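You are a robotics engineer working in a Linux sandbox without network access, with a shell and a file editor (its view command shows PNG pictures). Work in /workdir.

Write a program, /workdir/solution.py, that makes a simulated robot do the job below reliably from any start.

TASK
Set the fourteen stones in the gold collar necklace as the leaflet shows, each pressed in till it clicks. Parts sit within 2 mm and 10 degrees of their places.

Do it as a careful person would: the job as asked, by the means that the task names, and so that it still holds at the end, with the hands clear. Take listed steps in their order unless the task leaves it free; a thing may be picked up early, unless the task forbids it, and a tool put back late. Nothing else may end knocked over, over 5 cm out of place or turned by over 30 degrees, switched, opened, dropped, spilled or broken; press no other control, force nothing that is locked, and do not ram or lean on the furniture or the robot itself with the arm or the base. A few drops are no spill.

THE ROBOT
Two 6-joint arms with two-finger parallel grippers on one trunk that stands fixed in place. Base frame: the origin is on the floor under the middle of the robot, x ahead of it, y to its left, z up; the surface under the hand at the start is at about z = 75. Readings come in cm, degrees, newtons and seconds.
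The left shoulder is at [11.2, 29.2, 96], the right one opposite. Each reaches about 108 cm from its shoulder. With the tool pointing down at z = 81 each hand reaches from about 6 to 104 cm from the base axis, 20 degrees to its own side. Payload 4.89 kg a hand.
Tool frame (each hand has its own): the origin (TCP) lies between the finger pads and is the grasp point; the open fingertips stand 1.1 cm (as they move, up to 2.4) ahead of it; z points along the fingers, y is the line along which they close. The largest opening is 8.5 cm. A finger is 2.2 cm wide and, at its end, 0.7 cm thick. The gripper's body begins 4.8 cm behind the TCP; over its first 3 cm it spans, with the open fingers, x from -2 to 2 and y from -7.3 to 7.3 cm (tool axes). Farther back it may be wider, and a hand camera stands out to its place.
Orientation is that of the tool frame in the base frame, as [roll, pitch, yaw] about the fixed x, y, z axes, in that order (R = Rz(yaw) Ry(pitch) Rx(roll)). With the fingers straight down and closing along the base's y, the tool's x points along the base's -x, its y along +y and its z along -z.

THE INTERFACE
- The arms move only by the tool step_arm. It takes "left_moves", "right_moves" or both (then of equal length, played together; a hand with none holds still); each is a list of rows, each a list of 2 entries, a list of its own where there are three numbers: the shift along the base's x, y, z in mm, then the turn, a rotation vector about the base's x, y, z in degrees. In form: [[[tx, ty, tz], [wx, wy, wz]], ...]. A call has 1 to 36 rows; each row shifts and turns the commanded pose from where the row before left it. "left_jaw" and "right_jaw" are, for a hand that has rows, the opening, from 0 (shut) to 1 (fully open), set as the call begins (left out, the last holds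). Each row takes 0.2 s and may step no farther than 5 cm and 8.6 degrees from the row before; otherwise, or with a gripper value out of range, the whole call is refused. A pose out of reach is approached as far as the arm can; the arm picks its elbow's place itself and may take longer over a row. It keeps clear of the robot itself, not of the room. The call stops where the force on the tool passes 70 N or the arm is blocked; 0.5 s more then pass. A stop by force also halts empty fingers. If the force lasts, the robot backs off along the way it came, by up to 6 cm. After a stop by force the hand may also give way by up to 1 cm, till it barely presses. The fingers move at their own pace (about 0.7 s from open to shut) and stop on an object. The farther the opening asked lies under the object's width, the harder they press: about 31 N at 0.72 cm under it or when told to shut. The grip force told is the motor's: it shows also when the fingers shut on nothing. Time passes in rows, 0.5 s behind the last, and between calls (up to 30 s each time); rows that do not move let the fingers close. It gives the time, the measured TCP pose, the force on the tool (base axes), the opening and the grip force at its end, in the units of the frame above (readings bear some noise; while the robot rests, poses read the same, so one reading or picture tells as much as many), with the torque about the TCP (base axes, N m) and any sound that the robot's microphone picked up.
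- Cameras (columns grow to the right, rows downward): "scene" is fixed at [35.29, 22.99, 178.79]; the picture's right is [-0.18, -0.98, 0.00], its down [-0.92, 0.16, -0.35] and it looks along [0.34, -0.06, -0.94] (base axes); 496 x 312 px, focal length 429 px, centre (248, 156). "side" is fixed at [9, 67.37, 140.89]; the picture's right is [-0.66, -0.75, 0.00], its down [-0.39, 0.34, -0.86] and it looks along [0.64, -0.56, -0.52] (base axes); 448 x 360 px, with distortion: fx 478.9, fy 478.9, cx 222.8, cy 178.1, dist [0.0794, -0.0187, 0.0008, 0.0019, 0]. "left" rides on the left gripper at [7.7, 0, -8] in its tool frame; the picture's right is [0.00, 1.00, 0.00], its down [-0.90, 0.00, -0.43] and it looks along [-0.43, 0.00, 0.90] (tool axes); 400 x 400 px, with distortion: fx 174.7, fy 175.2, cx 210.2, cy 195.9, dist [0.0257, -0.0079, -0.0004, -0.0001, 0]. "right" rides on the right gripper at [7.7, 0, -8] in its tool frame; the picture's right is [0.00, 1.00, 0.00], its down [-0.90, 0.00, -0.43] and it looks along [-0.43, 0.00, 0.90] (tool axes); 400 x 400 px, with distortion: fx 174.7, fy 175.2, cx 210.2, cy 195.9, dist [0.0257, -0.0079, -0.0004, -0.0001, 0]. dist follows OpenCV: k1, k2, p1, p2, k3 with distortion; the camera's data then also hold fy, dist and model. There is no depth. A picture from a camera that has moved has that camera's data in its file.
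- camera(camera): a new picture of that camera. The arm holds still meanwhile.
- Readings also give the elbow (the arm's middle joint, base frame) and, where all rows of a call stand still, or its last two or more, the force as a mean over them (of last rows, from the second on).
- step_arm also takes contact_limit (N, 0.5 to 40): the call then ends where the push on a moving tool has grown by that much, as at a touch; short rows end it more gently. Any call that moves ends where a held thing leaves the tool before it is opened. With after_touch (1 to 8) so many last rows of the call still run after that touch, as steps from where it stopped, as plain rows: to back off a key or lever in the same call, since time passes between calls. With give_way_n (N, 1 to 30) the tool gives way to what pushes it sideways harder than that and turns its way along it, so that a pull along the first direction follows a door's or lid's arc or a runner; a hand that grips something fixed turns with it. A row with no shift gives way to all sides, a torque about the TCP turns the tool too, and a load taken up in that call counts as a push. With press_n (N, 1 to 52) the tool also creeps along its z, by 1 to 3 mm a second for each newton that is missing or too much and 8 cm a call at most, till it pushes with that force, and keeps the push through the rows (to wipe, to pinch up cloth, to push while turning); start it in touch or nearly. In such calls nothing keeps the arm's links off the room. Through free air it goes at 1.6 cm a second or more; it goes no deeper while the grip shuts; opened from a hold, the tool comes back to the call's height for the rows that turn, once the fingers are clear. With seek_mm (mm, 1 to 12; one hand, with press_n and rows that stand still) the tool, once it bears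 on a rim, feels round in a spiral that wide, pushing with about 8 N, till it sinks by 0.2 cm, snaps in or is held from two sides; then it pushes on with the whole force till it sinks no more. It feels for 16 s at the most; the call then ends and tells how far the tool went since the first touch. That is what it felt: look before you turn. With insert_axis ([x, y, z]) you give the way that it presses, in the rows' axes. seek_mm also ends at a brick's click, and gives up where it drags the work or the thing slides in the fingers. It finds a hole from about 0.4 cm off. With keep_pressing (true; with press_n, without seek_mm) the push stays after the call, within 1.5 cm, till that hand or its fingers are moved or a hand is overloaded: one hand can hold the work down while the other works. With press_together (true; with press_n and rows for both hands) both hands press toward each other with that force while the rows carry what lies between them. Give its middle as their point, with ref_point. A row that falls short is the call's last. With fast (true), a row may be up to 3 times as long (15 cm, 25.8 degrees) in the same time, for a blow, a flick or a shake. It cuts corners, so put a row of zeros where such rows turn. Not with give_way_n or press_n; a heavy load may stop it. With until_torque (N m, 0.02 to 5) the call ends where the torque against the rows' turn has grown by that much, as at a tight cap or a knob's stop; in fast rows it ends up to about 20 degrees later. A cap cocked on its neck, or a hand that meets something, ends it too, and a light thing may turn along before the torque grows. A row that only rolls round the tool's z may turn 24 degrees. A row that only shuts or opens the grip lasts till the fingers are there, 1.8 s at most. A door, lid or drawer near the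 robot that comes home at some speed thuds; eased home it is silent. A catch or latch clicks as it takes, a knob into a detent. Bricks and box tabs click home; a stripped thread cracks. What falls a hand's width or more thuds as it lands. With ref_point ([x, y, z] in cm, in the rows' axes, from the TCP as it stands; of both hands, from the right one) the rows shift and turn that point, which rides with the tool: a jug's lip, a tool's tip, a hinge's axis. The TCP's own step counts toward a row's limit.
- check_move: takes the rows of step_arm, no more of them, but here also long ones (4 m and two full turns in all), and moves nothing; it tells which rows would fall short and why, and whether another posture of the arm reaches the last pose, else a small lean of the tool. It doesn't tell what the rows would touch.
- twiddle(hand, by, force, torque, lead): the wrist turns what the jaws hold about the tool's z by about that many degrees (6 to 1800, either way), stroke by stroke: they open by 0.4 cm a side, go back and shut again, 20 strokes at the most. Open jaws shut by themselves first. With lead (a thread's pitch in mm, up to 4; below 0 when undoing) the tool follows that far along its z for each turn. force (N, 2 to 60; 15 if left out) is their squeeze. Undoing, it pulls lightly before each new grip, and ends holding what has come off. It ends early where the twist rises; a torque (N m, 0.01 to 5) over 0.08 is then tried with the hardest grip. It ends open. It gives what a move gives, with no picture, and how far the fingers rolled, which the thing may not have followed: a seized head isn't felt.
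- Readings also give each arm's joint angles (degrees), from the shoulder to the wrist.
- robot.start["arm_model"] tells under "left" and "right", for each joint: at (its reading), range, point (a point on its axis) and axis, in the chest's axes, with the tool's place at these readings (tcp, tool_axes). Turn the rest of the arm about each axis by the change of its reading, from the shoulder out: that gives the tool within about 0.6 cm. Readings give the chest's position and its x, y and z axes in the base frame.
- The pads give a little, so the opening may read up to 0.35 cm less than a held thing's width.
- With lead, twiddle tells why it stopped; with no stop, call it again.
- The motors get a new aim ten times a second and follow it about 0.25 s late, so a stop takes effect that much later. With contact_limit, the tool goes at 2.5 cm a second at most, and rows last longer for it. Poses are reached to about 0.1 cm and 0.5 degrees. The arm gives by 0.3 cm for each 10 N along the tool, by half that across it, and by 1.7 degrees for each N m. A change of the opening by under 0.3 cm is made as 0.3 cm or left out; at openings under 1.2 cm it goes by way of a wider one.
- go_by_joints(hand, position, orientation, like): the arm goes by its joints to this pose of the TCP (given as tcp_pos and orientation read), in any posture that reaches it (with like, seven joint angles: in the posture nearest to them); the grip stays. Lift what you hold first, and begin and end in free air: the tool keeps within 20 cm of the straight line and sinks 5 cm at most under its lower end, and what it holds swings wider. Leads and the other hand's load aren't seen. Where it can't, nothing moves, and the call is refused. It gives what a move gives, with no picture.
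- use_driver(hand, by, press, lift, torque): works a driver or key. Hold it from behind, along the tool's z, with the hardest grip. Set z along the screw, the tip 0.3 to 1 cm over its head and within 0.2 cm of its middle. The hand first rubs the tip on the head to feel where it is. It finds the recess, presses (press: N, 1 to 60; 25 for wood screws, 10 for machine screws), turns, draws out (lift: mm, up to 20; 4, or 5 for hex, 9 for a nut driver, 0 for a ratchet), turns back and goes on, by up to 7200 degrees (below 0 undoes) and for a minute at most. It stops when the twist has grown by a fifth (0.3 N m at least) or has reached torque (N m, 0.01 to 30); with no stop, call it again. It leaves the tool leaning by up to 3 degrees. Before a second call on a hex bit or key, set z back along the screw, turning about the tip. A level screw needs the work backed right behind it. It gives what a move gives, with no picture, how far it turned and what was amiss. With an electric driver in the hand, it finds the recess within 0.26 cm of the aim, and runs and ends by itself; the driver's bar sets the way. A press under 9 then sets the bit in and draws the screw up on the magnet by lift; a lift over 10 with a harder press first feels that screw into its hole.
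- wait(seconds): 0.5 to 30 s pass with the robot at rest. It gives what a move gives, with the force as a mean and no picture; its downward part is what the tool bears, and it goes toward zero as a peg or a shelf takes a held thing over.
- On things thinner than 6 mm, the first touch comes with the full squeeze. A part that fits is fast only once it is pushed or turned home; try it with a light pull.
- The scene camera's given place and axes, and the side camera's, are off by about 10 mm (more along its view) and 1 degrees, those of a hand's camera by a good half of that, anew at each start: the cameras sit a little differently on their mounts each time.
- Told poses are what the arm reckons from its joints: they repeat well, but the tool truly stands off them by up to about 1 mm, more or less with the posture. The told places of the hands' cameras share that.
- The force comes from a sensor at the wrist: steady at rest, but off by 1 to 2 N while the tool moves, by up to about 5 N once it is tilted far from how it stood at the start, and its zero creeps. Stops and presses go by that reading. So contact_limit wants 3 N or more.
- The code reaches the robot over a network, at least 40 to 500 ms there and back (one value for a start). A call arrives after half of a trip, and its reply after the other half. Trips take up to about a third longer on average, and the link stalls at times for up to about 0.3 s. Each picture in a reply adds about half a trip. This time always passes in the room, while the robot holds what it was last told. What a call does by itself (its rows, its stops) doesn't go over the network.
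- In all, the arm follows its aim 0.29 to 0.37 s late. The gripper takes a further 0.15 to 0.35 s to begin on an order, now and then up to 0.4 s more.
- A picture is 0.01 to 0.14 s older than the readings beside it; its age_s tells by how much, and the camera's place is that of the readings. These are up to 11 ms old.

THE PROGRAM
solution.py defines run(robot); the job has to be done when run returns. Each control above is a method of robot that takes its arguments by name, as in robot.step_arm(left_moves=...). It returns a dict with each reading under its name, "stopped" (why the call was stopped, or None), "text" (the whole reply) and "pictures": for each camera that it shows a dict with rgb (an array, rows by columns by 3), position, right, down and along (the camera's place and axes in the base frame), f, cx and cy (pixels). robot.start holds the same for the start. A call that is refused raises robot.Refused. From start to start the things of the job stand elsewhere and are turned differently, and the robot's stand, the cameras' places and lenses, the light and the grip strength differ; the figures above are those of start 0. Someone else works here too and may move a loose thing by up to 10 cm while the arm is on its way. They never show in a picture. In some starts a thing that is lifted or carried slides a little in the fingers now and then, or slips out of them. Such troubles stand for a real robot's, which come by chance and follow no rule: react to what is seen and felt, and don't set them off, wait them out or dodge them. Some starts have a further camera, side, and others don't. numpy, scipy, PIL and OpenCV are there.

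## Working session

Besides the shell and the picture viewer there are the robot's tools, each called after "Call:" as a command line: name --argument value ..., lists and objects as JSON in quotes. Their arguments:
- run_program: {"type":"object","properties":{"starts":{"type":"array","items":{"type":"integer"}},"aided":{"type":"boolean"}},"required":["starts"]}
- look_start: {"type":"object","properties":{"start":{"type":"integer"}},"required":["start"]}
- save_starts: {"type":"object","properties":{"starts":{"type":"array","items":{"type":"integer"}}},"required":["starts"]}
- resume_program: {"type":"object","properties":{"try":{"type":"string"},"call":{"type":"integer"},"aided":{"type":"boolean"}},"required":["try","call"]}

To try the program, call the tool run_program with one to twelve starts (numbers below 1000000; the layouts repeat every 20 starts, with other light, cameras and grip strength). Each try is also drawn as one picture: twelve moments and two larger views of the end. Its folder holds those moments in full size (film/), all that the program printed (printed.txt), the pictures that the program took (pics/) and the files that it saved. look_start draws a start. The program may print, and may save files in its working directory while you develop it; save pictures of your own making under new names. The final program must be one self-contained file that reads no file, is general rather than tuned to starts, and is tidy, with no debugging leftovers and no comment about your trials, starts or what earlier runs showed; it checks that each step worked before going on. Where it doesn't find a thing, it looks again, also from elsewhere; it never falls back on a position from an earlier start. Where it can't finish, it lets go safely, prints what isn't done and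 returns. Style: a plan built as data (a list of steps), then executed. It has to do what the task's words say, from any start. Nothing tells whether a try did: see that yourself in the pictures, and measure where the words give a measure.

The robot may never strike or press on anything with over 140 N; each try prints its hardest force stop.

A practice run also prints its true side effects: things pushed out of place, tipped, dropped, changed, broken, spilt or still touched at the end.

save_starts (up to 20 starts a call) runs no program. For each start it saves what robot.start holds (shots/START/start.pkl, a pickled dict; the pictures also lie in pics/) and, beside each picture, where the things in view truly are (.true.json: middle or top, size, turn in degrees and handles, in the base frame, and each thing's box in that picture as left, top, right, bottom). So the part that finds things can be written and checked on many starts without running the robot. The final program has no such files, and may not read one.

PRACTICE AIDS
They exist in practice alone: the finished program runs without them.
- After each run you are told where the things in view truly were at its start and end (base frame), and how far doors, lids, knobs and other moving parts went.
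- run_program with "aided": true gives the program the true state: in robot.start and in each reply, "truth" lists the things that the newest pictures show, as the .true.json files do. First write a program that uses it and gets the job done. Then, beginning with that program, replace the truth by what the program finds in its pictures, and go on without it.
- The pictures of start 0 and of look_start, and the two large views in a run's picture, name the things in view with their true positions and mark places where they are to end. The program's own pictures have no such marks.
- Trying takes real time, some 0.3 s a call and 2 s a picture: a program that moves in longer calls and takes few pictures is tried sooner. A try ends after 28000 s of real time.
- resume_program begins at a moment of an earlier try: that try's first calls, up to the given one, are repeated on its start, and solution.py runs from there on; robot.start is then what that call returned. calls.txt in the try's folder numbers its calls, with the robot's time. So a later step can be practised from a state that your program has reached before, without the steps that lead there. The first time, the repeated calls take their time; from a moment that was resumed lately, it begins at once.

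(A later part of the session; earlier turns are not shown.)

View /workdir/v/a.png

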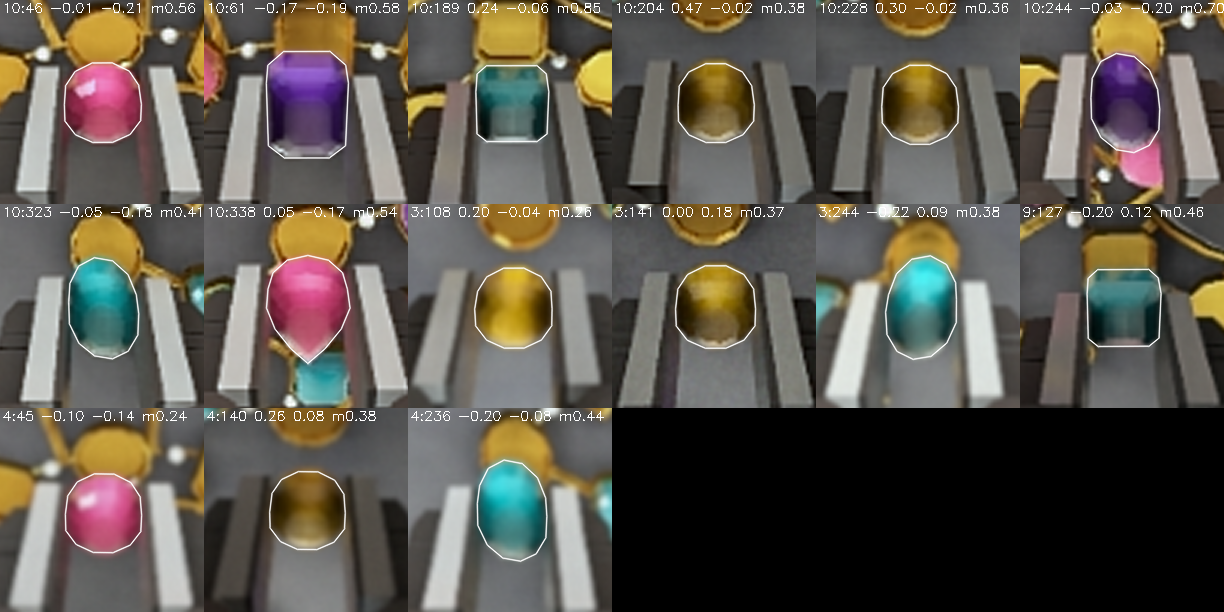

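```bash
cd /workdir && cat mk.sh ev.sh ed.py && wc src/*.py && cat src/a_model.py src/c_hand.py src/z_dev.py
```

```text
cd /workdir; cat src/a_model.py src/b_vision.py src/c_hand.py src/d_job.py src/z_dev.py > solution.py; cp solution.py vis.py; python3 -c "import solution"
for d in runs/$1*; do echo "-- $d $(tail -n1 $d/printed.txt | cut -c1-100)"; grep -E -A0 "FIND|EXAMINE|STAND|PUT|SEEK|PRESS HOME|FEEL|!!|Error|survey (7|14)x" $d/notes.txt | grep -v '^--' | sed 's/; the commanded pose is now the measured one//; s/stopped in row//' | cut -c1-${2:-175}; done
def sub(f,a,b,n=1):
    f='src/'+f; s=open(f).read(); assert s.count(a)==n,(f,s.count(a),a); open(f,'w').write(s.replace(a,b))
def between(f,a,b,new):
    f='src/'+f; s=open(f).read(); i=s.index(a); j=s.index(b,i+1) if b else len(s); open(f,'w').write(s[:i]+new+s[j:])
  209   934  7412 src/a_model.py
  333  1966 16847 src/b_vision.py
  141   782  6893 src/c_hand.py
  584  3412 30497 src/d_job.py
   32   198  1565 src/z_dev.py
 1299  7292 63214 total
"""Sets the fourteen stones in the collar necklace, in the order of its leaflet.

Lengths are in cm, angles in degrees, forces in newtons. The necklace's own axes have their origin on
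the board under the middle of the neck ring, with x toward the nape and z up.
"""
import copy
from contextlib import suppress
from dataclasses import dataclass
from itertools import combinations, permutations

import cv2
import numpy as np
from scipy import ndimage
from scipy.optimize import least_squares
from scipy.spatial import ConvexHull
from scipy.spatial.transform import Rotation

# ---------------------------------------------------------------- the kit

INNER, OUTER = (7.3, 8.2), (11.2, 11.6)     # half axes of the ellipses that the two rows of cups lie on
NECK_RING, NECK_FORM = (5.6, 6.6), (5.35, 6.35)

# The leaflet's steps as (stone, row, angle along the row). Its step 1 is the bare frame on the board.
LEAFLET = [
    [("pink round", INNER, -26), ("purple oblong", INNER, 0), ("pink round", INNER, 26)],
    [("teal square", INNER, 52), ("yellow round", INNER, 78),
     ("teal square", INNER, -52), ("yellow round", INNER, -78)],
    [("purple oval", OUTER, -18), ("purple oval", OUTER, 18), ("teal teardrop", OUTER, 0)],
    [("teal oval", OUTER, 54), ("pink teardrop", OUTER, 36),
     ("teal oval", OUTER, -54), ("pink teardrop", OUTER, -36)],
]
HUES = {"pink": (293, 359), "purple": (248, 291), "teal": (155, 200), "yellow": (37, 70)}

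TABLE_Z, BOARD_THICKNESS = 75.0, 2.6
BOARD = np.array([(7.4, 25), (-14.6, 25), (-14.6, -25), (7.4, -25)])
# Heights over the board. A stone's foot rests at CATCH_Z in its cup, and at SEAT_Z once it has clicked.
PEARL_Z, LINK_Z, RIM_Z, CATCH_Z, SEAT_Z, FORM_Z = 0.3, 0.33, 0.48, 0.3, 0.17, 0.8
GIRDLE_HEIGHT, STONE_HEIGHT, TABLE_SCALE = 0.7, 1.0, 0.6

UP = np.array([0.0, 0.0, 1.0])


def turn(axis, degrees):
    return Rotation.from_euler(axis, degrees, degrees=True).as_matrix()


def rotvec_matrix(degrees):
    return Rotation.from_rotvec(degrees, degrees=True).as_matrix()


def wrap(angle, period=360.0):
    return (angle + period / 2) % period - period / 2


def circle(count):
    angles = np.arange(count) * 2 * np.pi / count
    return np.c_[np.cos(angles), np.sin(angles)]


def at_height(points, z):
    return np.c_[points, np.full(len(points), z)]


def on_row(row, angle, z=0.0):
    return np.array([-row[0] * np.cos(np.radians(angle)), row[1] * np.sin(np.radians(angle)), z])


def gap(a, b):
    """Distance between two points as seen from above."""
    return float(np.hypot(a[0] - b[0], a[1] - b[1]))


def hull(points):
    return points[cv2.convexHull(points.astype(np.float32), returnPoints=False).ravel()]


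def outside(polygon, points):
    """How far each point lies outside a convex, anticlockwise polygon (below 0: inside)."""
    sides = np.roll(polygon, -1, 0) - polygon
    normals = np.c_[sides[:, 1], -sides[:, 0]] / (np.linalg.norm(sides, axis=1)[:, None] + 1e-12)
    return (points @ normals.T - (normals * polygon).sum(1)).max(-1)


@dataclass(eq=False)
class Pose:
    pos: np.ndarray
    rot: np.ndarray

    def __call__(self, points):
        return np.asarray(points, float) @ self.rot.T + self.pos

    def __mul__(self, other):
        return Pose(self(other.pos), self.rot @ other.rot)

    def inverse(self):
        return Pose(-self.pos @ self.rot, self.rot.T)

    def raised(self, height):
        return Pose(self.pos + height * UP, self.rot)

    def nudged(self, change):
        """Shifted by change[:3] and turned about its own origin by the rotation vector change[3:6]."""
        return Pose(self.pos + change[:3], rotvec_matrix(change[3:6]) @ self.rot)

    @property
    def yaw(self):
        return float(np.degrees(np.arctan2(-self.rot[0, 1], self.rot[1, 1])))

    @property
    def tilt(self):
        return float(np.degrees(np.arccos(np.clip(self.rot[2, 2], -1, 1))))


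def level(pos, yaw=0.0):
    return Pose(np.array(pos, float), turn("z", yaw))


def prism(outline, bottom, top):
    return np.vstack([at_height(outline, bottom), at_height(outline, top)])


class Cut:
    """A stone's shape: a prism with a bevelled crown. Its origin is the middle of its foot."""

    def __init__(self, outline, period, grip_yaws, waist=0.0):
        self.outline = hull(np.array(outline, float))
        self.period = period                # the turn after which it looks the same
        self.grip_yaws = grip_yaws          # the hand's turns at which the pads meet it squarely
        self.waist = waist                  # where along its length it is widest
        self.corners = np.vstack([prism(self.outline, 0, GIRDLE_HEIGHT),
                                  at_height(self.outline * TABLE_SCALE, STONE_HEIGHT)])


def cut_corner_outline(x, y, corner):
    return [(a * i, b * j) for a, b in ((x, y - corner), (x - corner, y)) for i in (1, -1) for j in (1, -1)]


TEARDROP_SIDE = [(1.3, 0), (0.85, 0.4), (0.25, 0.77), (-0.35, 0.95), (-0.82, 0.82), (-1.17, 0.48), (-1.3, 0)]
CUTS = {
    "round": Cut(circle(12) * 0.9, 30, range(15, 360, 30)),
    "oval": Cut(circle(12) * (1.2, 0.8), 180, (-10, 10, 170, 190)),
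    "square": Cut(cut_corner_outline(0.8, 0.8, 0.22), 90, range(0, 360, 90)),
    "oblong": Cut(cut_corner_outline(1.25, 0.9, 0.37), 180, range(0, 360, 90)),
    "teardrop": Cut([(x, y * j) for x, y in TEARDROP_SIDE for j in (1, -1)], 360, (0, 180), waist=-0.3),
}
KINDS = sorted({kind for step in LEAFLET for kind, _, _ in step})
PEARLS = np.array([on_row(row, pitch * k, PEARL_Z)
                   for row, pitch in ((INNER, 26), (OUTER, 18)) for k in np.arange(-2.5, 3)])
MIDDLE = PEARLS.mean(0)
FORM = prism(circle(32) * NECK_FORM, -1, FORM_Z)
GROUND = [FORM, prism(BOARD, -9, 0), prism(circle(4) * 200, -9, -BOARD_THICKNESS)]
BOARD_EDGING = [prism(np.vstack([circle(4) * 0.7 + a + (b - a) * i / 20 for i in (piece, piece + 1)]), -0.1, 0.1)
                for a, b in zip(BOARD, np.roll(BOARD, 1, 0)) for piece in range(20)]


def colour_of(kind):
    return kind.split()[0]


def kinds_of(colour):
    return [kind for kind in KINDS if colour_of(kind) == colour]


def cut_of(kind):
    return CUTS[kind.split()[1]]


@dataclass(eq=False)
class Cup:
    kind: str
    place: np.ndarray                       # in the necklace's axes
    done: bool = False
    regrips: int = 0                        # how often its stone was put down again for sitting badly in the hand

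    @property
    def corners(self):
        outline = cut_of(self.kind).outline
        return prism(outline * (1 + 0.21 / np.abs(outline).max(0)), 0, RIM_Z) + self.place

    @property
    def seated(self):
        return cut_of(self.kind).corners + self.place + SEAT_Z * UP

    def __str__(self):
        return f"{('right', 'middle', 'left')[int(np.sign(self.place[1])) + 1]} {self.kind} stone"


@dataclass(eq=False)
class Stone:
    kind: str
    pose: Pose
    misfit: float = 0.0                     # pixels between its model's outline and the one seen

    @property
    def centre(self):
        return self.pose(UP * STONE_HEIGHT / 2)

    @property
    def corners(self):
        return self.pose(cut_of(self.kind).corners)

    def overturned(self):
        """The stone with its girdle where it is and its crown on the other face."""
        return Stone(self.kind, self.pose * Pose(GIRDLE_HEIGHT * UP, turn("x", 180)), self.misfit)


class Trouble(Exception):
    """A step did not work."""


# ---------------------------------------------------------------- moving

# A hand's pose is that of the point between its nearly shut fingertips, with z up the fingers and y the
# line along which they close. Its camera stands out toward -x.
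TIPS_IN_TOOL = Pose(np.array([0.0, 0.0, 2.4]), np.diag([-1.0, 1.0, -1.0]))
FULL_OPENING, PAD_HALF_WIDTH = 8.5, 1.1
REACH, WRIST_RANGE = 80.0, 168.0            # of the forearm's end from the shoulder; of the last joint
WRIST_HEIGHT, WRIST_LINK, ARM_OFFSET = 26.6, 10.0, 13.4
CARRY_Z = 3.0                               # of the fingertips over the board, clear of all stones
STILL = [[0.0, 0.0, 0.0], [0.0, 0.0, 0.0]]
# Outermost points of the knuckles, the camera and the wrist.
BODY = np.vstack([[(x, y, 7.2) for x in (-2, 2) for y in (-7.3, 7.3)],
                  [(-9.7, y, z) for y in (-2.2, 2.2) for z in (9.4, 12.5)],
                  at_height(circle(8) * 4.2, 11), prism(circle(8) * 6, 21, 33)])


class Hand:
    def __init__(self, robot, name):
        self.robot, self.name = robot, name
        self.side = 1 if name == "left" else -1
        self.reply = robot.start
        self.foot = np.add(robot.start["arm_model"][name]["point"][0], robot.start["chest position"])
        self.home = level([45, self.foot[1], TABLE_Z + 22])
        self.mount = level([0, 0, 0])       # how the camera sits, against how it is told to
        self.necklace = level([0, 0, TABLE_Z + BOARD_THICKNESS])        # in this arm's own reckoning
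        self.tips = TIPS_IN_TOOL
        self.clicked = False

    def reading(self, name):
        return self.reply[f"{self.name}_{name}"]

    @property
    def pose(self):
        rot = Rotation.from_euler("xyz", self.reading("orientation"), degrees=True).as_matrix()
        return Pose(np.array(self.reading("tcp_pos"), float), rot) * self.tips

    @property
    def board_z(self):
        return self.necklace.pos[2]

    @property
    def holds(self):
        return self.reading("gripper_force") > 5 and self.reading("width") > 0.5

    def listen(self, reply):
        self.clicked |= any(word in str(reply.get("heard")) for word in ("snap", "click"))
        return reply

    def step(self, rows, opening=None, **options):
        if opening is not None:
            options[f"{self.name}_jaw"] = float(np.clip(opening / FULL_OPENING, 0, 1))
        self.reply = self.listen(self.robot.step_arm(**{f"{self.name}_moves": rows}, **options))

    def rows_to(self, target, pace):
        """Rows along the straight line to a pose. The wrist turns by way of its rest, never past it."""
        start = self.pose
        yaws = [self.wound_yaw(start), self.wound_yaw(target)]
        leans = [Rotation.from_matrix(turn("z", -yaw) @ pose.rot).as_rotvec(degrees=True)
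                 for yaw, pose in zip(yaws, (start, target))]
        swing = np.hypot(yaws[1] - yaws[0], np.linalg.norm(leans[1] - leans[0]))
        count = int(max(np.linalg.norm(target.pos - start.pos) / pace, swing / 7.5)) + 1
        tools = [Pose(start.pos + part * (target.pos - start.pos),
                      turn("z", yaws[0] + part * (yaws[1] - yaws[0]))
                      @ rotvec_matrix(leans[0] + part * (leans[1] - leans[0]))) * self.tips.inverse()
                 for part in np.linspace(0, 1, count + 1)]
        return [[(10 * (b.pos - a.pos)).tolist(),
                 Rotation.from_matrix(b.rot @ a.rot.T).as_rotvec(degrees=True).tolist()]
                for a, b in zip(tools, tools[1:])]

    def posture(self, pose):
        """The arm's bearing, the turn of its last joint and the place of its forearm's end at a pose."""
        wrist = pose(UP * WRIST_HEIGHT)
        skew = np.arcsin(min(ARM_OFFSET / gap(wrist, self.foot), 1))
        bearing = np.degrees(np.arctan2(*(wrist - self.foot)[1::-1]) + self.side * skew)
        outward = np.cross(turn("z", bearing)[:, 1], pose.rot[:, 2])
        twist = np.degrees(np.arctan2(-outward @ pose.rot[:, 1], outward @ pose.rot[:, 0]))
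        return bearing, twist, wrist - WRIST_LINK * outward / np.linalg.norm(outward)

    def wound_yaw(self, pose):
        bearing, twist, _ = self.posture(pose)
        return bearing + twist + wrap(pose.yaw - bearing - twist)

    def reaches(self, pose):
        """Whether the arm can take a pose, clear of the board, of what stands behind it and of the other arm."""
        _, twist, forearm = self.posture(pose)
        body = (self.necklace.inverse() * pose)(BODY)
        back = BOARD[:, 0].max() + np.minimum(0.6 * (body[:, 2] + BOARD_THICKNESS), 10)
        return bool(30 < np.linalg.norm(forearm - self.foot) < REACH and abs(twist) < WRIST_RANGE
                    and forearm[2] > self.board_z + 11 and body[:, 2].min() > 1.8 and np.all(body[:, 0] < back)
                    and gap(pose(UP * WRIST_HEIGHT), self.home.pos * [1, -1, 1]) > 22)

    def move(self, target, opening=None, pace=3.0, **options):
        """Moves to a pose. Returns whether it got there without a stop."""
        rows = self.rows_to(target, pace) + [STILL] * 2
        for first in range(0, len(rows), 36):
            self.step(rows[first:first + 36], opening, **options)
            if self.reply["stopped"]:
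                return False
        return np.linalg.norm(self.pose.pos - target.pos) < 0.8

    def lower(self, target):
        """Moves slowly to a pose, or till it touches something. Returns how far it stays above it."""
        self.move(target, pace=0.35, contact_limit=7)
        return self.pose.pos[2] - target.pos[2]

    def grip(self, opening):
        self.step([STILL] * 6, opening)
        return self.reading("width")

    def press(self, force, **options):
        """Bears down with a force. Returns the fingertips' height over the board."""
        self.step([STILL] * 8, press_n=force, **options)
        return self.pose.pos[2] - self.board_z

    def rise(self, height):
        """Goes straight up till the fingertips stand at least this high over the board."""
        for _ in range(3):
            short = self.board_z + height - self.pose.pos[2]
            if short > 0.3:
                self.move(self.pose.raised(short), pace=1.0)

    def go(self, target, opening=None):
        """Moves to a pose by a way that keeps clear over the stones."""
        clear = self.board_z + CARRY_Z
        if gap(self.pose.pos, target.pos) > 0.5:
            self.rise(CARRY_Z)
            if target.pos[2] < clear - 0.3 and not self.move(target.raised(clear - target.pos[2]), opening):
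                return False
        return self.move(target, opening)

    def withdraw(self):
        if gap(self.pose.pos, self.home.pos) > 2:
            self.rise(8)
            self.move(self.home, FULL_OPENING, pace=4.0)

    def look(self):
        view = View(self.listen(self.robot.camera(camera=self.name))["pictures"][self.name])
        view.pose = view.told * self.mount
        return view



import pickle, traceback
_LOG = []; _NOTES = []; _TRUTH = []
def _f(a):
    if isinstance(a, Pose): return '<%.2f %.2f %.2f y%.1f t%.1f>' % (*a.pos, a.yaw, a.tilt)
    if isinstance(a, Stone):
        T = [t for t in _TRUTH if t['name'].startswith(a.kind)]; s = ''
        if T:
            t = min(T, key=lambda t: gap(t['centre'], a.centre)); s = ' true %s y%d t%d' % (t['centre'], wrap(t.get('yaw', 0) + 90), t['tilt'])
        return '{%s %s m%.2f%s}' % (a.kind, _f(a.pose), a.misfit, s)
    if isinstance(a, np.ndarray): return '[' + ' '.join('%.2f' % x for x in a.ravel()) + ']'
    if isinstance(a, float): return '%.2f' % a
    if isinstance(a, (list, tuple)): return '(' + ' '.join(map(_f, a)) + ')'
    return str(a)
def note(*a): _NOTES.append('%d ' % len(_LOG) + ' '.join(map(_f, a)))
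class _Rec:
    def __init__(s, r): s._r = r; s.start = r.start; s.Refused = r.Refused
    def __getattr__(s, n):
        def call(**k):
            r = getattr(s._r, n)(**k); _LOG.append((n, k, r))
            if n == 'camera' and r.get('truth'): _TRUTH[:] = r['truth']
            if r.get('stopped') or r.get('heard') not in (None, 'snap'): note('!!', r.get('stopped'), r.get('heard'))
            return r
        return call
_run = run
def run(robot):
    try: _run(_Rec(robot))
    except Exception: note(traceback.format_exc()); print(traceback.format_exc()[-600:])
    finally:
        if not getattr(robot, 'replay', False) is True:
            pickle.dump((robot.start, _LOG), open('log.pkl', 'wb')); open('notes.txt', 'w').write('\n'.join(_NOTES) + '\n')
```

```bash
cd /workdir && cat src/b_vision.py
```

```text
# ---------------------------------------------------------------- seeing

ANYHOW = [1, 1, 1, 60, 60, 60]              # the freedom of a stone that may lie any way up
SIGHT = 14.0                                # how far aside of a hand's camera stones are made out


class View:
    """A picture, balanced on its grey parts, with the camera that took it."""

    def __init__(self, picture):
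        axes = np.array([picture["right"], picture["down"], picture["along"]], float).T
        self.told = Pose(np.array(picture["position"], float), Rotation.from_matrix(axes).as_matrix())
        self.pose = self.told
        self.focal = np.array([picture["f"], picture.get("fy", picture["f"])], float)
        self.centre = np.array([picture["cx"], picture["cy"]], float)
        self.dist = np.array(picture.get("dist", np.zeros(5)), float)
        rgb = np.asarray(picture["rgb"], np.float32)
        grey = rgb[(np.ptp(rgb, axis=2) < 0.22 * rgb.max(2)) & (rgb.min(2) > 50) & (rgb.max(2) < 170)]
        cast = np.median(grey / grey.mean(1, keepdims=True), 0) if len(grey) > 500 else np.ones(3)
        self.rgb = np.minimum(rgb / cast, 255 / cast.max()).astype(np.float32)
        self.size = np.array(rgb.shape[1::-1])
        self.hidden = np.zeros(rgb.shape[:2], np.uint8)

    def without(self, solids):
        """The same view, with the pixels that some convex solids cover left out of account."""
        hidden = np.zeros_like(self.hidden)
        for pixels in map(self.project, solids):
            if self.shows(pixels).any():
                cv2.fillConvexPoly(hidden, np.round(hull(pixels) * 8).astype(np.int32), 1, shift=3)
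        view = copy.copy(self)
        view.hidden = cv2.dilate(hidden, disc(3))
        return view

    def unhidden(self, pixels):
        return pixels[sample(cv2.dilate(self.hidden, disc(5)), pixels[None])[0] == 0]

    def project(self, points, pose=None):
        pose = pose or self.pose
        local = (points - pose.pos) @ pose.rot
        x, y = np.moveaxis(local[..., :2] / np.maximum(local[..., 2:], 0.1), -1, 0)
        k1, k2, p1, p2 = self.dist[:4]
        r2 = np.minimum(x * x + y * y, 4.0)
        gain = 1 + k1 * r2 + k2 * r2 * r2 + 2 * p1 * np.clip(y, -2, 2) + 2 * p2 * np.clip(x, -2, 2)
        return np.stack([x * gain + p2 * r2, y * gain + p1 * r2], -1) * self.focal + self.centre

    def rays(self, pixels):
        flat = (np.reshape(pixels, (-1, 1, 2)) - self.centre) / self.focal
        rays = at_height(cv2.undistortPoints(flat, np.eye(3), self.dist).reshape(-1, 2), 1.0)
        return rays @ self.pose.rot.T / np.linalg.norm(rays, axis=1)[:, None]

    def on_plane(self, pixels, z):
        rays = self.rays(pixels)
        return self.pose.pos + rays * ((z - self.pose.pos[2]) / np.minimum(rays[:, 2:], -1e-3))

    def shows(self, pixels, margin=3):
        return np.all((pixels >= margin) & (pixels < self.size - 1 - margin), -1)

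    def scale_at(self, point):
        """Pixels to the cm."""
        return self.focal[0] / max((point - self.pose.pos) @ self.pose.rot[:, 2], 1.0)

    def from_above(self, image, middle, reach, cell):
        """The image as a map of the level square round a point, and the place of each of its cells."""
        steps = np.arange(-reach, reach + cell / 2, cell)
        places = np.stack(np.meshgrid(steps, steps, [0.0], indexing="ij"), -1)[:, :, 0] + middle
        return sample(image, self.project(places)), places

    def mask(self, colour):
        hue, saturation, value = cv2.split(cv2.cvtColor(self.rgb, cv2.COLOR_RGB2HSV))
        mask = (hue > HUES[colour][0]) & (hue < HUES[colour][1]) & ((saturation - 0.12) * value > 17)
        return cv2.morphologyEx(mask & ~self.hidden, cv2.MORPH_OPEN, disc(7 if colour == "yellow" else 3))


def disc(width):
    return cv2.getStructuringElement(cv2.MORPH_ELLIPSE, (width, width))


def sample(image, pixels):
    pixels = pixels.astype(np.float32)
    return cv2.remap(image, pixels[..., 0], pixels[..., 1], cv2.INTER_CUBIC, borderMode=cv2.BORDER_REPLICATE)


def peak_offset(before, peak, after):
    return np.clip(0.5 * (before - after) / np.minimum(before - 2 * peak + after, -1e-6), -1, 1)


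def spot_necklace(view, cups, board_z):
    """The best match for the pattern of gold cups in a wide view, as (score up to 1, rough pose)."""
    cell, half = 0.3, 46
    red, green, blue = cv2.split(view.rgb)
    gold = np.clip((np.minimum(red, green) - blue) / (green + 20), 0, 0.5)
    middle = view.on_plane(view.centre, board_z + RIM_Z)[0]
    chart, places = view.from_above(gold, middle, 54, cell)
    chart[~view.shows(view.project(places), 0)] = 0.2
    best = (-1.0, None)
    for yaw in range(-180, 180, 6):
        masks = []
        for shapes in ([cup.corners for cup in cups], [np.vstack([cup.corners for cup in cups])]):
            masks.append(np.zeros((2 * half + 1, 2 * half + 1), np.float32))
            for shape in shapes:
                cells = hull(((shape - MIDDLE) @ turn("z", yaw).T)[:, 1::-1]) / cell + half
                cv2.fillConvexPoly(masks[-1], np.round(cells * 8).astype(np.int32), 1.0, shift=3)
        inner = cv2.erode(masks[0], np.ones((3, 3)))
        around = cv2.dilate(masks[1], np.ones((9, 9))) - masks[0]
        score = 2 * cv2.filter2D(chart, -1, inner / inner.sum() - around / around.sum())
        if score.max() > best[0]:
            place = places[np.unravel_index(score.argmax(), score.shape)] - turn("z", yaw) @ MIDDLE
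            best = (float(score.max()), level([place[0], place[1], board_z], yaw))
    return best


def white_dots(view, middle):
    """The places of the small white dots that lie round a point, at its height."""
    cell = 0.06
    chart, places = view.from_above(np.ascontiguousarray(view.rgb.min(2)), middle, 13, cell)
    smooth = cv2.GaussianBlur(chart, (0, 0), 0.13 / cell)
    blob = smooth - cv2.GaussianBlur(chart, (0, 0), 0.29 / cell)
    ring = cv2.circle(np.zeros((19, 19), np.uint8), (9, 9), 9, 1)
    contrast = smooth - cv2.dilate(smooth, ring)
    peaks = (blob == ndimage.maximum_filter(blob, 9)) & (blob > 14) & (contrast > 8)
    peaks &= view.shows(view.project(places), 5)
    cells = sorted(np.argwhere(peaks[1:-1, 1:-1]) + 1, key=lambda c: -blob[c[0], c[1]])[:28]
    return np.array([places[i, j] + cell * np.array([peak_offset(*blob[i - 1:i + 2, j]),
                                                     peak_offset(*blob[i, j - 1:j + 2]), 0])
                     for i, j in cells]).reshape(-1, 3)


def match_pearls(view, guess, shift, twist, stretch):
    """Which pearls the view shows and at which pixels, with the necklace within these bounds of a guess."""
    dots = white_dots(view, guess(MIDDLE))
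    seen, model = dots[:, :2] @ [1, 1j], guess(PEARLS)[:, :2] @ [1, 1j]
    nothing = np.zeros(0, int), np.zeros((0, 2))
    if len(seen) < 3:
        return nothing
    a, b = np.array(list(combinations(model, 2))).T
    p, q = np.array(list(permutations(seen, 2))).T
    factor = (q - p)[:, None] / (b - a)
    middle = p[:, None] + factor * (model.mean() - a)
    likely = ((np.abs(np.abs(factor) - 1) < stretch) & (np.abs(np.angle(factor, deg=True)) < twist)
              & (np.abs(middle - model.mean()) < shift))
    if not likely.any():
        return nothing
    moved = middle[likely][:, None] + factor[likely][:, None] * (model - model.mean())
    errors = np.abs(moved[:, :, None] - seen)
    errors = errors[np.minimum(errors.min(2), 0.25).sum(1).argmin()]
    found = np.flatnonzero(errors.min(1) < 0.2)
    return found, view.project(dots[errors.argmin(1)[found]])


def fit_necklace(view, guess, found, pixels):
    """The necklace's pose from the pearls of one view, and how many of them agree with it."""
    def errors(change):
        pose = guess.nudged(np.r_[change[:3], 0, 0, change[3]])
        return np.r_[(view.project(pose(PEARLS[found])) - pixels).ravel(), change[2] * 8]
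    fit = least_squares(errors, np.zeros(4), loss="soft_l1", f_scale=0.3)
    fit = least_squares(errors, fit.x, loss="cauchy", f_scale=0.4)
    agreeing = int((np.linalg.norm(fit.fun[:-1].reshape(-1, 2), axis=1) < 1.0).sum())
    return guess.nudged(np.r_[fit.x[:3], 0, 0, fit.x[3]]), agreeing


def fit_mount(sightings, guess):
    """How a hand's camera truly sits and where the necklace lies, from the pearls in several views."""
    def unpack(change):
        return level([0, 0, 0]).nudged(change[:6]), guess.nudged(np.r_[change[6:9], 0, 0, change[9]])

    def errors(change):
        mount, necklace = unpack(change)
        return np.concatenate([(view.project(necklace(PEARLS[found]), view.told * mount) - pixels).ravel()
                               for view, found, pixels in sightings] + [change[:6] * 0.4])
    fit = least_squares(errors, np.zeros(10), loss="soft_l1", f_scale=0.5)
    return *unpack(fit.x), float(np.median(np.abs(fit.fun[:-6])))


def along_outline(polygon):
    """Evenly spaced points round a convex outline, and the outward directions there."""
    closed = np.vstack([polygon, polygon[:1]])
    run = np.r_[0, np.cumsum(np.linalg.norm(np.diff(closed, axis=0), axis=1))]
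    marks = np.linspace(0, run[-1], 72, endpoint=False)
    points = np.c_[np.interp(marks, run, closed[:, 0]), np.interp(marks, run, closed[:, 1])]
    along = np.roll(points, -2, 0) - np.roll(points, 2, 0)
    return points, np.c_[along[:, 1], -along[:, 0]] / (np.linalg.norm(along, axis=1)[:, None] + 1e-9)


def trace_edge(view, polygon, reach=2.25, colour=None):
    """Points of the sharpest edge near a convex outline; with a colour, of the edge where that ends."""
    points, normals = along_outline(polygon)
    step = 0.25
    offsets = np.arange(-reach - 1, reach + 1.01, step)
    colours = sample(view.rgb, points[:, None] + normals[:, None] * offsets[:, None])
    if colour:
        tint = np.sqrt(np.maximum(colours, 1)) @ np.exp(1j * np.radians([0, 120, 240] - np.mean(HUES[colour])))
        slope = -ndimage.gaussian_filter1d(tint.real - 0.4 * np.abs(tint.imag), 2.0, axis=1, order=1)
    else:
        slope = ndimage.gaussian_filter1d(colours, 1.5, axis=1, order=1)
        slope = np.linalg.norm(slope - 0.5 * slope.mean(2, keepdims=True), axis=2)
    i, j = np.arange(len(points)), slope[:, 4:-4].argmax(1) + 4
    best = offsets[j] + step * peak_offset(slope[i, j - 1], slope[i, j], slope[i, j + 1])
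    return points + normals * best[:, None]


def outlines(view, colour, z):
    """The outlines of the patches of a colour that have about a stone's size at this height."""
    found = []
    for contour in cv2.findContours(view.mask(colour), cv2.RETR_LIST, cv2.CHAIN_APPROX_NONE)[0]:
        polygon = hull(contour[:, 0].astype(float))
        if cv2.contourArea(contour, True) > -30 or not view.shows(polygon, 2).all():
            continue
        steepness = -view.rays(polygon.mean(0))[0, 2]
        area = cv2.contourArea(view.on_plane(polygon, z)[:, :2].astype(np.float32)) * steepness
        if steepness > 0.45 and 0.6 < area < 7:
            found.append(trace_edge(view, polygon))
    return found


def middle_of(outline):
    return (outline.min(0) + outline.max(0)) / 2


def shade_weights(view, outline, centre):
    """1 along an outline's upper edge, less along its lower edge, which may lie dark or behind a rim."""
    down = view.project(centre - UP) - view.project(centre)
    spokes = outline - view.project(centre)
    lowness = spokes @ down / (np.linalg.norm(spokes, axis=1) + 1e-6) / max(np.linalg.norm(down), 3)
    return 1 - 0.6 * np.clip(2 * lowness, 0, 1)


def refine_stone(kind, pose, sightings, freedom):
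    """Fits a stone to its outlines. freedom is how far each of its six coordinates may be off."""
    scale = np.diag(freedom)[np.flatnonzero(freedom)]
    sightings = [(view, view.unhidden(outline)) for view, outline in sightings]
    weights = np.concatenate([shade_weights(*sighting, Stone(kind, pose).centre) for sighting in sightings])
    if len(weights) < 20:
        return Stone(kind, pose, 3.0)

    def errors(change):
        corners = pose.nudged(change @ scale)(cut_of(kind).corners)
        error = np.concatenate([outside(hull(view.project(corners)), outline) for view, outline in sightings])
        return np.abs(error), np.where(error < 0, -weights, 1)

    def cost(change):
        error, weight = errors(change)
        return np.r_[0.5 * weight * np.sqrt(np.log1p((error / 0.5) ** 2)), 0.7 * change]
    change = least_squares(cost, np.zeros(len(scale)), max_nfev=30, ftol=1e-5).x
    error, weight = errors(change)
    misfit = np.average(np.minimum(error, 3), weights=weight ** 2)
    return Stone(kind, pose.nudged(change @ scale), float(misfit))


def best_of(stones):
    return min(stones, key=lambda stone: stone.misfit)


def fit_stone(kind, centre, sightings, turns, freedom, tries=2):
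    """The best fit of a stone to its outlines, beginning from the most likely of the given turns."""
    corners = cut_of(kind).corners - UP * STONE_HEIGHT / 2
    directions = circle(24)
    centred = np.eye(24) - directions @ np.linalg.pinv(directions)
    cost = 0
    for view, outline in sightings:
        extents = (view.project(corners @ turns.transpose(0, 2, 1) + centre) @ directions.T).max(1)
        cost = cost + np.abs((extents - (outline @ directions.T).max(0)) @ centred).mean(1)
    fits = [refine_stone(kind, Pose(centre - turns[i][:, 2] * STONE_HEIGHT / 2, turns[i]), sightings, freedom)
            for i in np.argsort(cost)[:tries]]
    return retrace(best_of(fits), [view for view, _ in sightings], freedom)


def retrace(stone, views, freedom):
    """Fits a stone anew to the edges round its model, which brings in the facets that glare or lie dark."""
    sightings = [(view, trace_edge(view, hull(view.project(stone.corners)))) for view in views]
    return refine_stone(stone.kind, stone.pose, sightings, freedom)


def fit_upright(kind, centre, sightings, rise=0.03):
    period = cut_of(kind).period
    turns = turn("z", np.arange(0, period, 5.0)[:, None] - period / 2)
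    return fit_stone(kind, centre, sightings, turns, [1, 1, rise, 0, 0, 60])


def stones_in(view, colour, z):
    """For each patch of a colour near the camera, the upright stone at this height that fits it best."""
    for outline in outlines(view, colour, z):
        centre = view.on_plane(middle_of(outline), z + STONE_HEIGHT / 2)[0]
        if gap(centre, view.pose.pos) < SIGHT:
            yield best_of(fit_upright(kind, centre, [(view, outline)]) for kind in kinds_of(colour))


def fit_held(view, stone):
    """Shifts a stone's model to where it shows between the fingers.

    The pads shade its sides and its far facet glares, so those edges are free to fall short.
    """
    for reach in (6.0, 3.5, 3.0):
        polygon = hull(view.project(stone.corners))
        normals = along_outline(polygon)[1]
        offsets = outside(polygon, trace_edge(view, polygon, reach, colour_of(stone.kind)))
        terms = np.c_[normals, normals[:, 0] ** 4, np.maximum(normals[:, 1], 0)]
        fit = least_squares(lambda x: np.r_[terms @ x - offsets, 0.5 * (x[2:] + 1)], np.zeros(4),
                            loss="soft_l1", f_scale=0.4)
        centre = view.on_plane(view.project(stone.centre) + fit.x[:2], stone.centre[2])[0]
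        misfit = float(np.abs(fit.fun).mean())
        stone = Stone(stone.kind, Pose(stone.pose.pos + centre - stone.centre, stone.pose.rot), misfit)
    return stone


def crossing(sightings):
    """The point nearest to the lines of sight to the middles of some outlines."""
    rays = [view.rays(middle_of(outline))[0] for view, outline in sightings]
    across = [np.eye(3) - np.outer(ray, ray) for ray in rays]
    places = [flat @ view.pose.pos for flat, (view, _) in zip(across, sightings)]
    return np.linalg.lstsq(np.vstack(across), np.concatenate(places), rcond=None)[0]


def sightings_near(place, colour, views, reach):
    """In each view, the patch of a colour that shows nearest to a place."""
    sightings = []
    for view in views:
        found = outlines(view, colour, place[2])
        off = [np.linalg.norm(middle_of(outline) - view.project(place)) for outline in found]
        if found and min(off) < reach * view.scale_at(place):
            sightings.append((view, found[np.argmin(off)]))
    return sightings


def fit_anyhow(colour, sightings):
    """The stone of a colour, lying any way up, that best fits its outlines in several views."""
    centre, turns = crossing(sightings), Rotation.random(2500, 0).as_matrix()
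    flat = best_of(fit_upright(kind, centre, sightings, rise=1.0) for kind in kinds_of(colour))
    for tries in (8, 160):
        leaning = best_of(fit_stone(kind, centre, sightings, turns, ANYHOW, tries) for kind in kinds_of(colour))
        if min(flat.misfit, leaning.misfit) < 0.45:
            break
    return flat if flat.misfit < 1.2 * leaning.misfit + 0.03 else leaning
```

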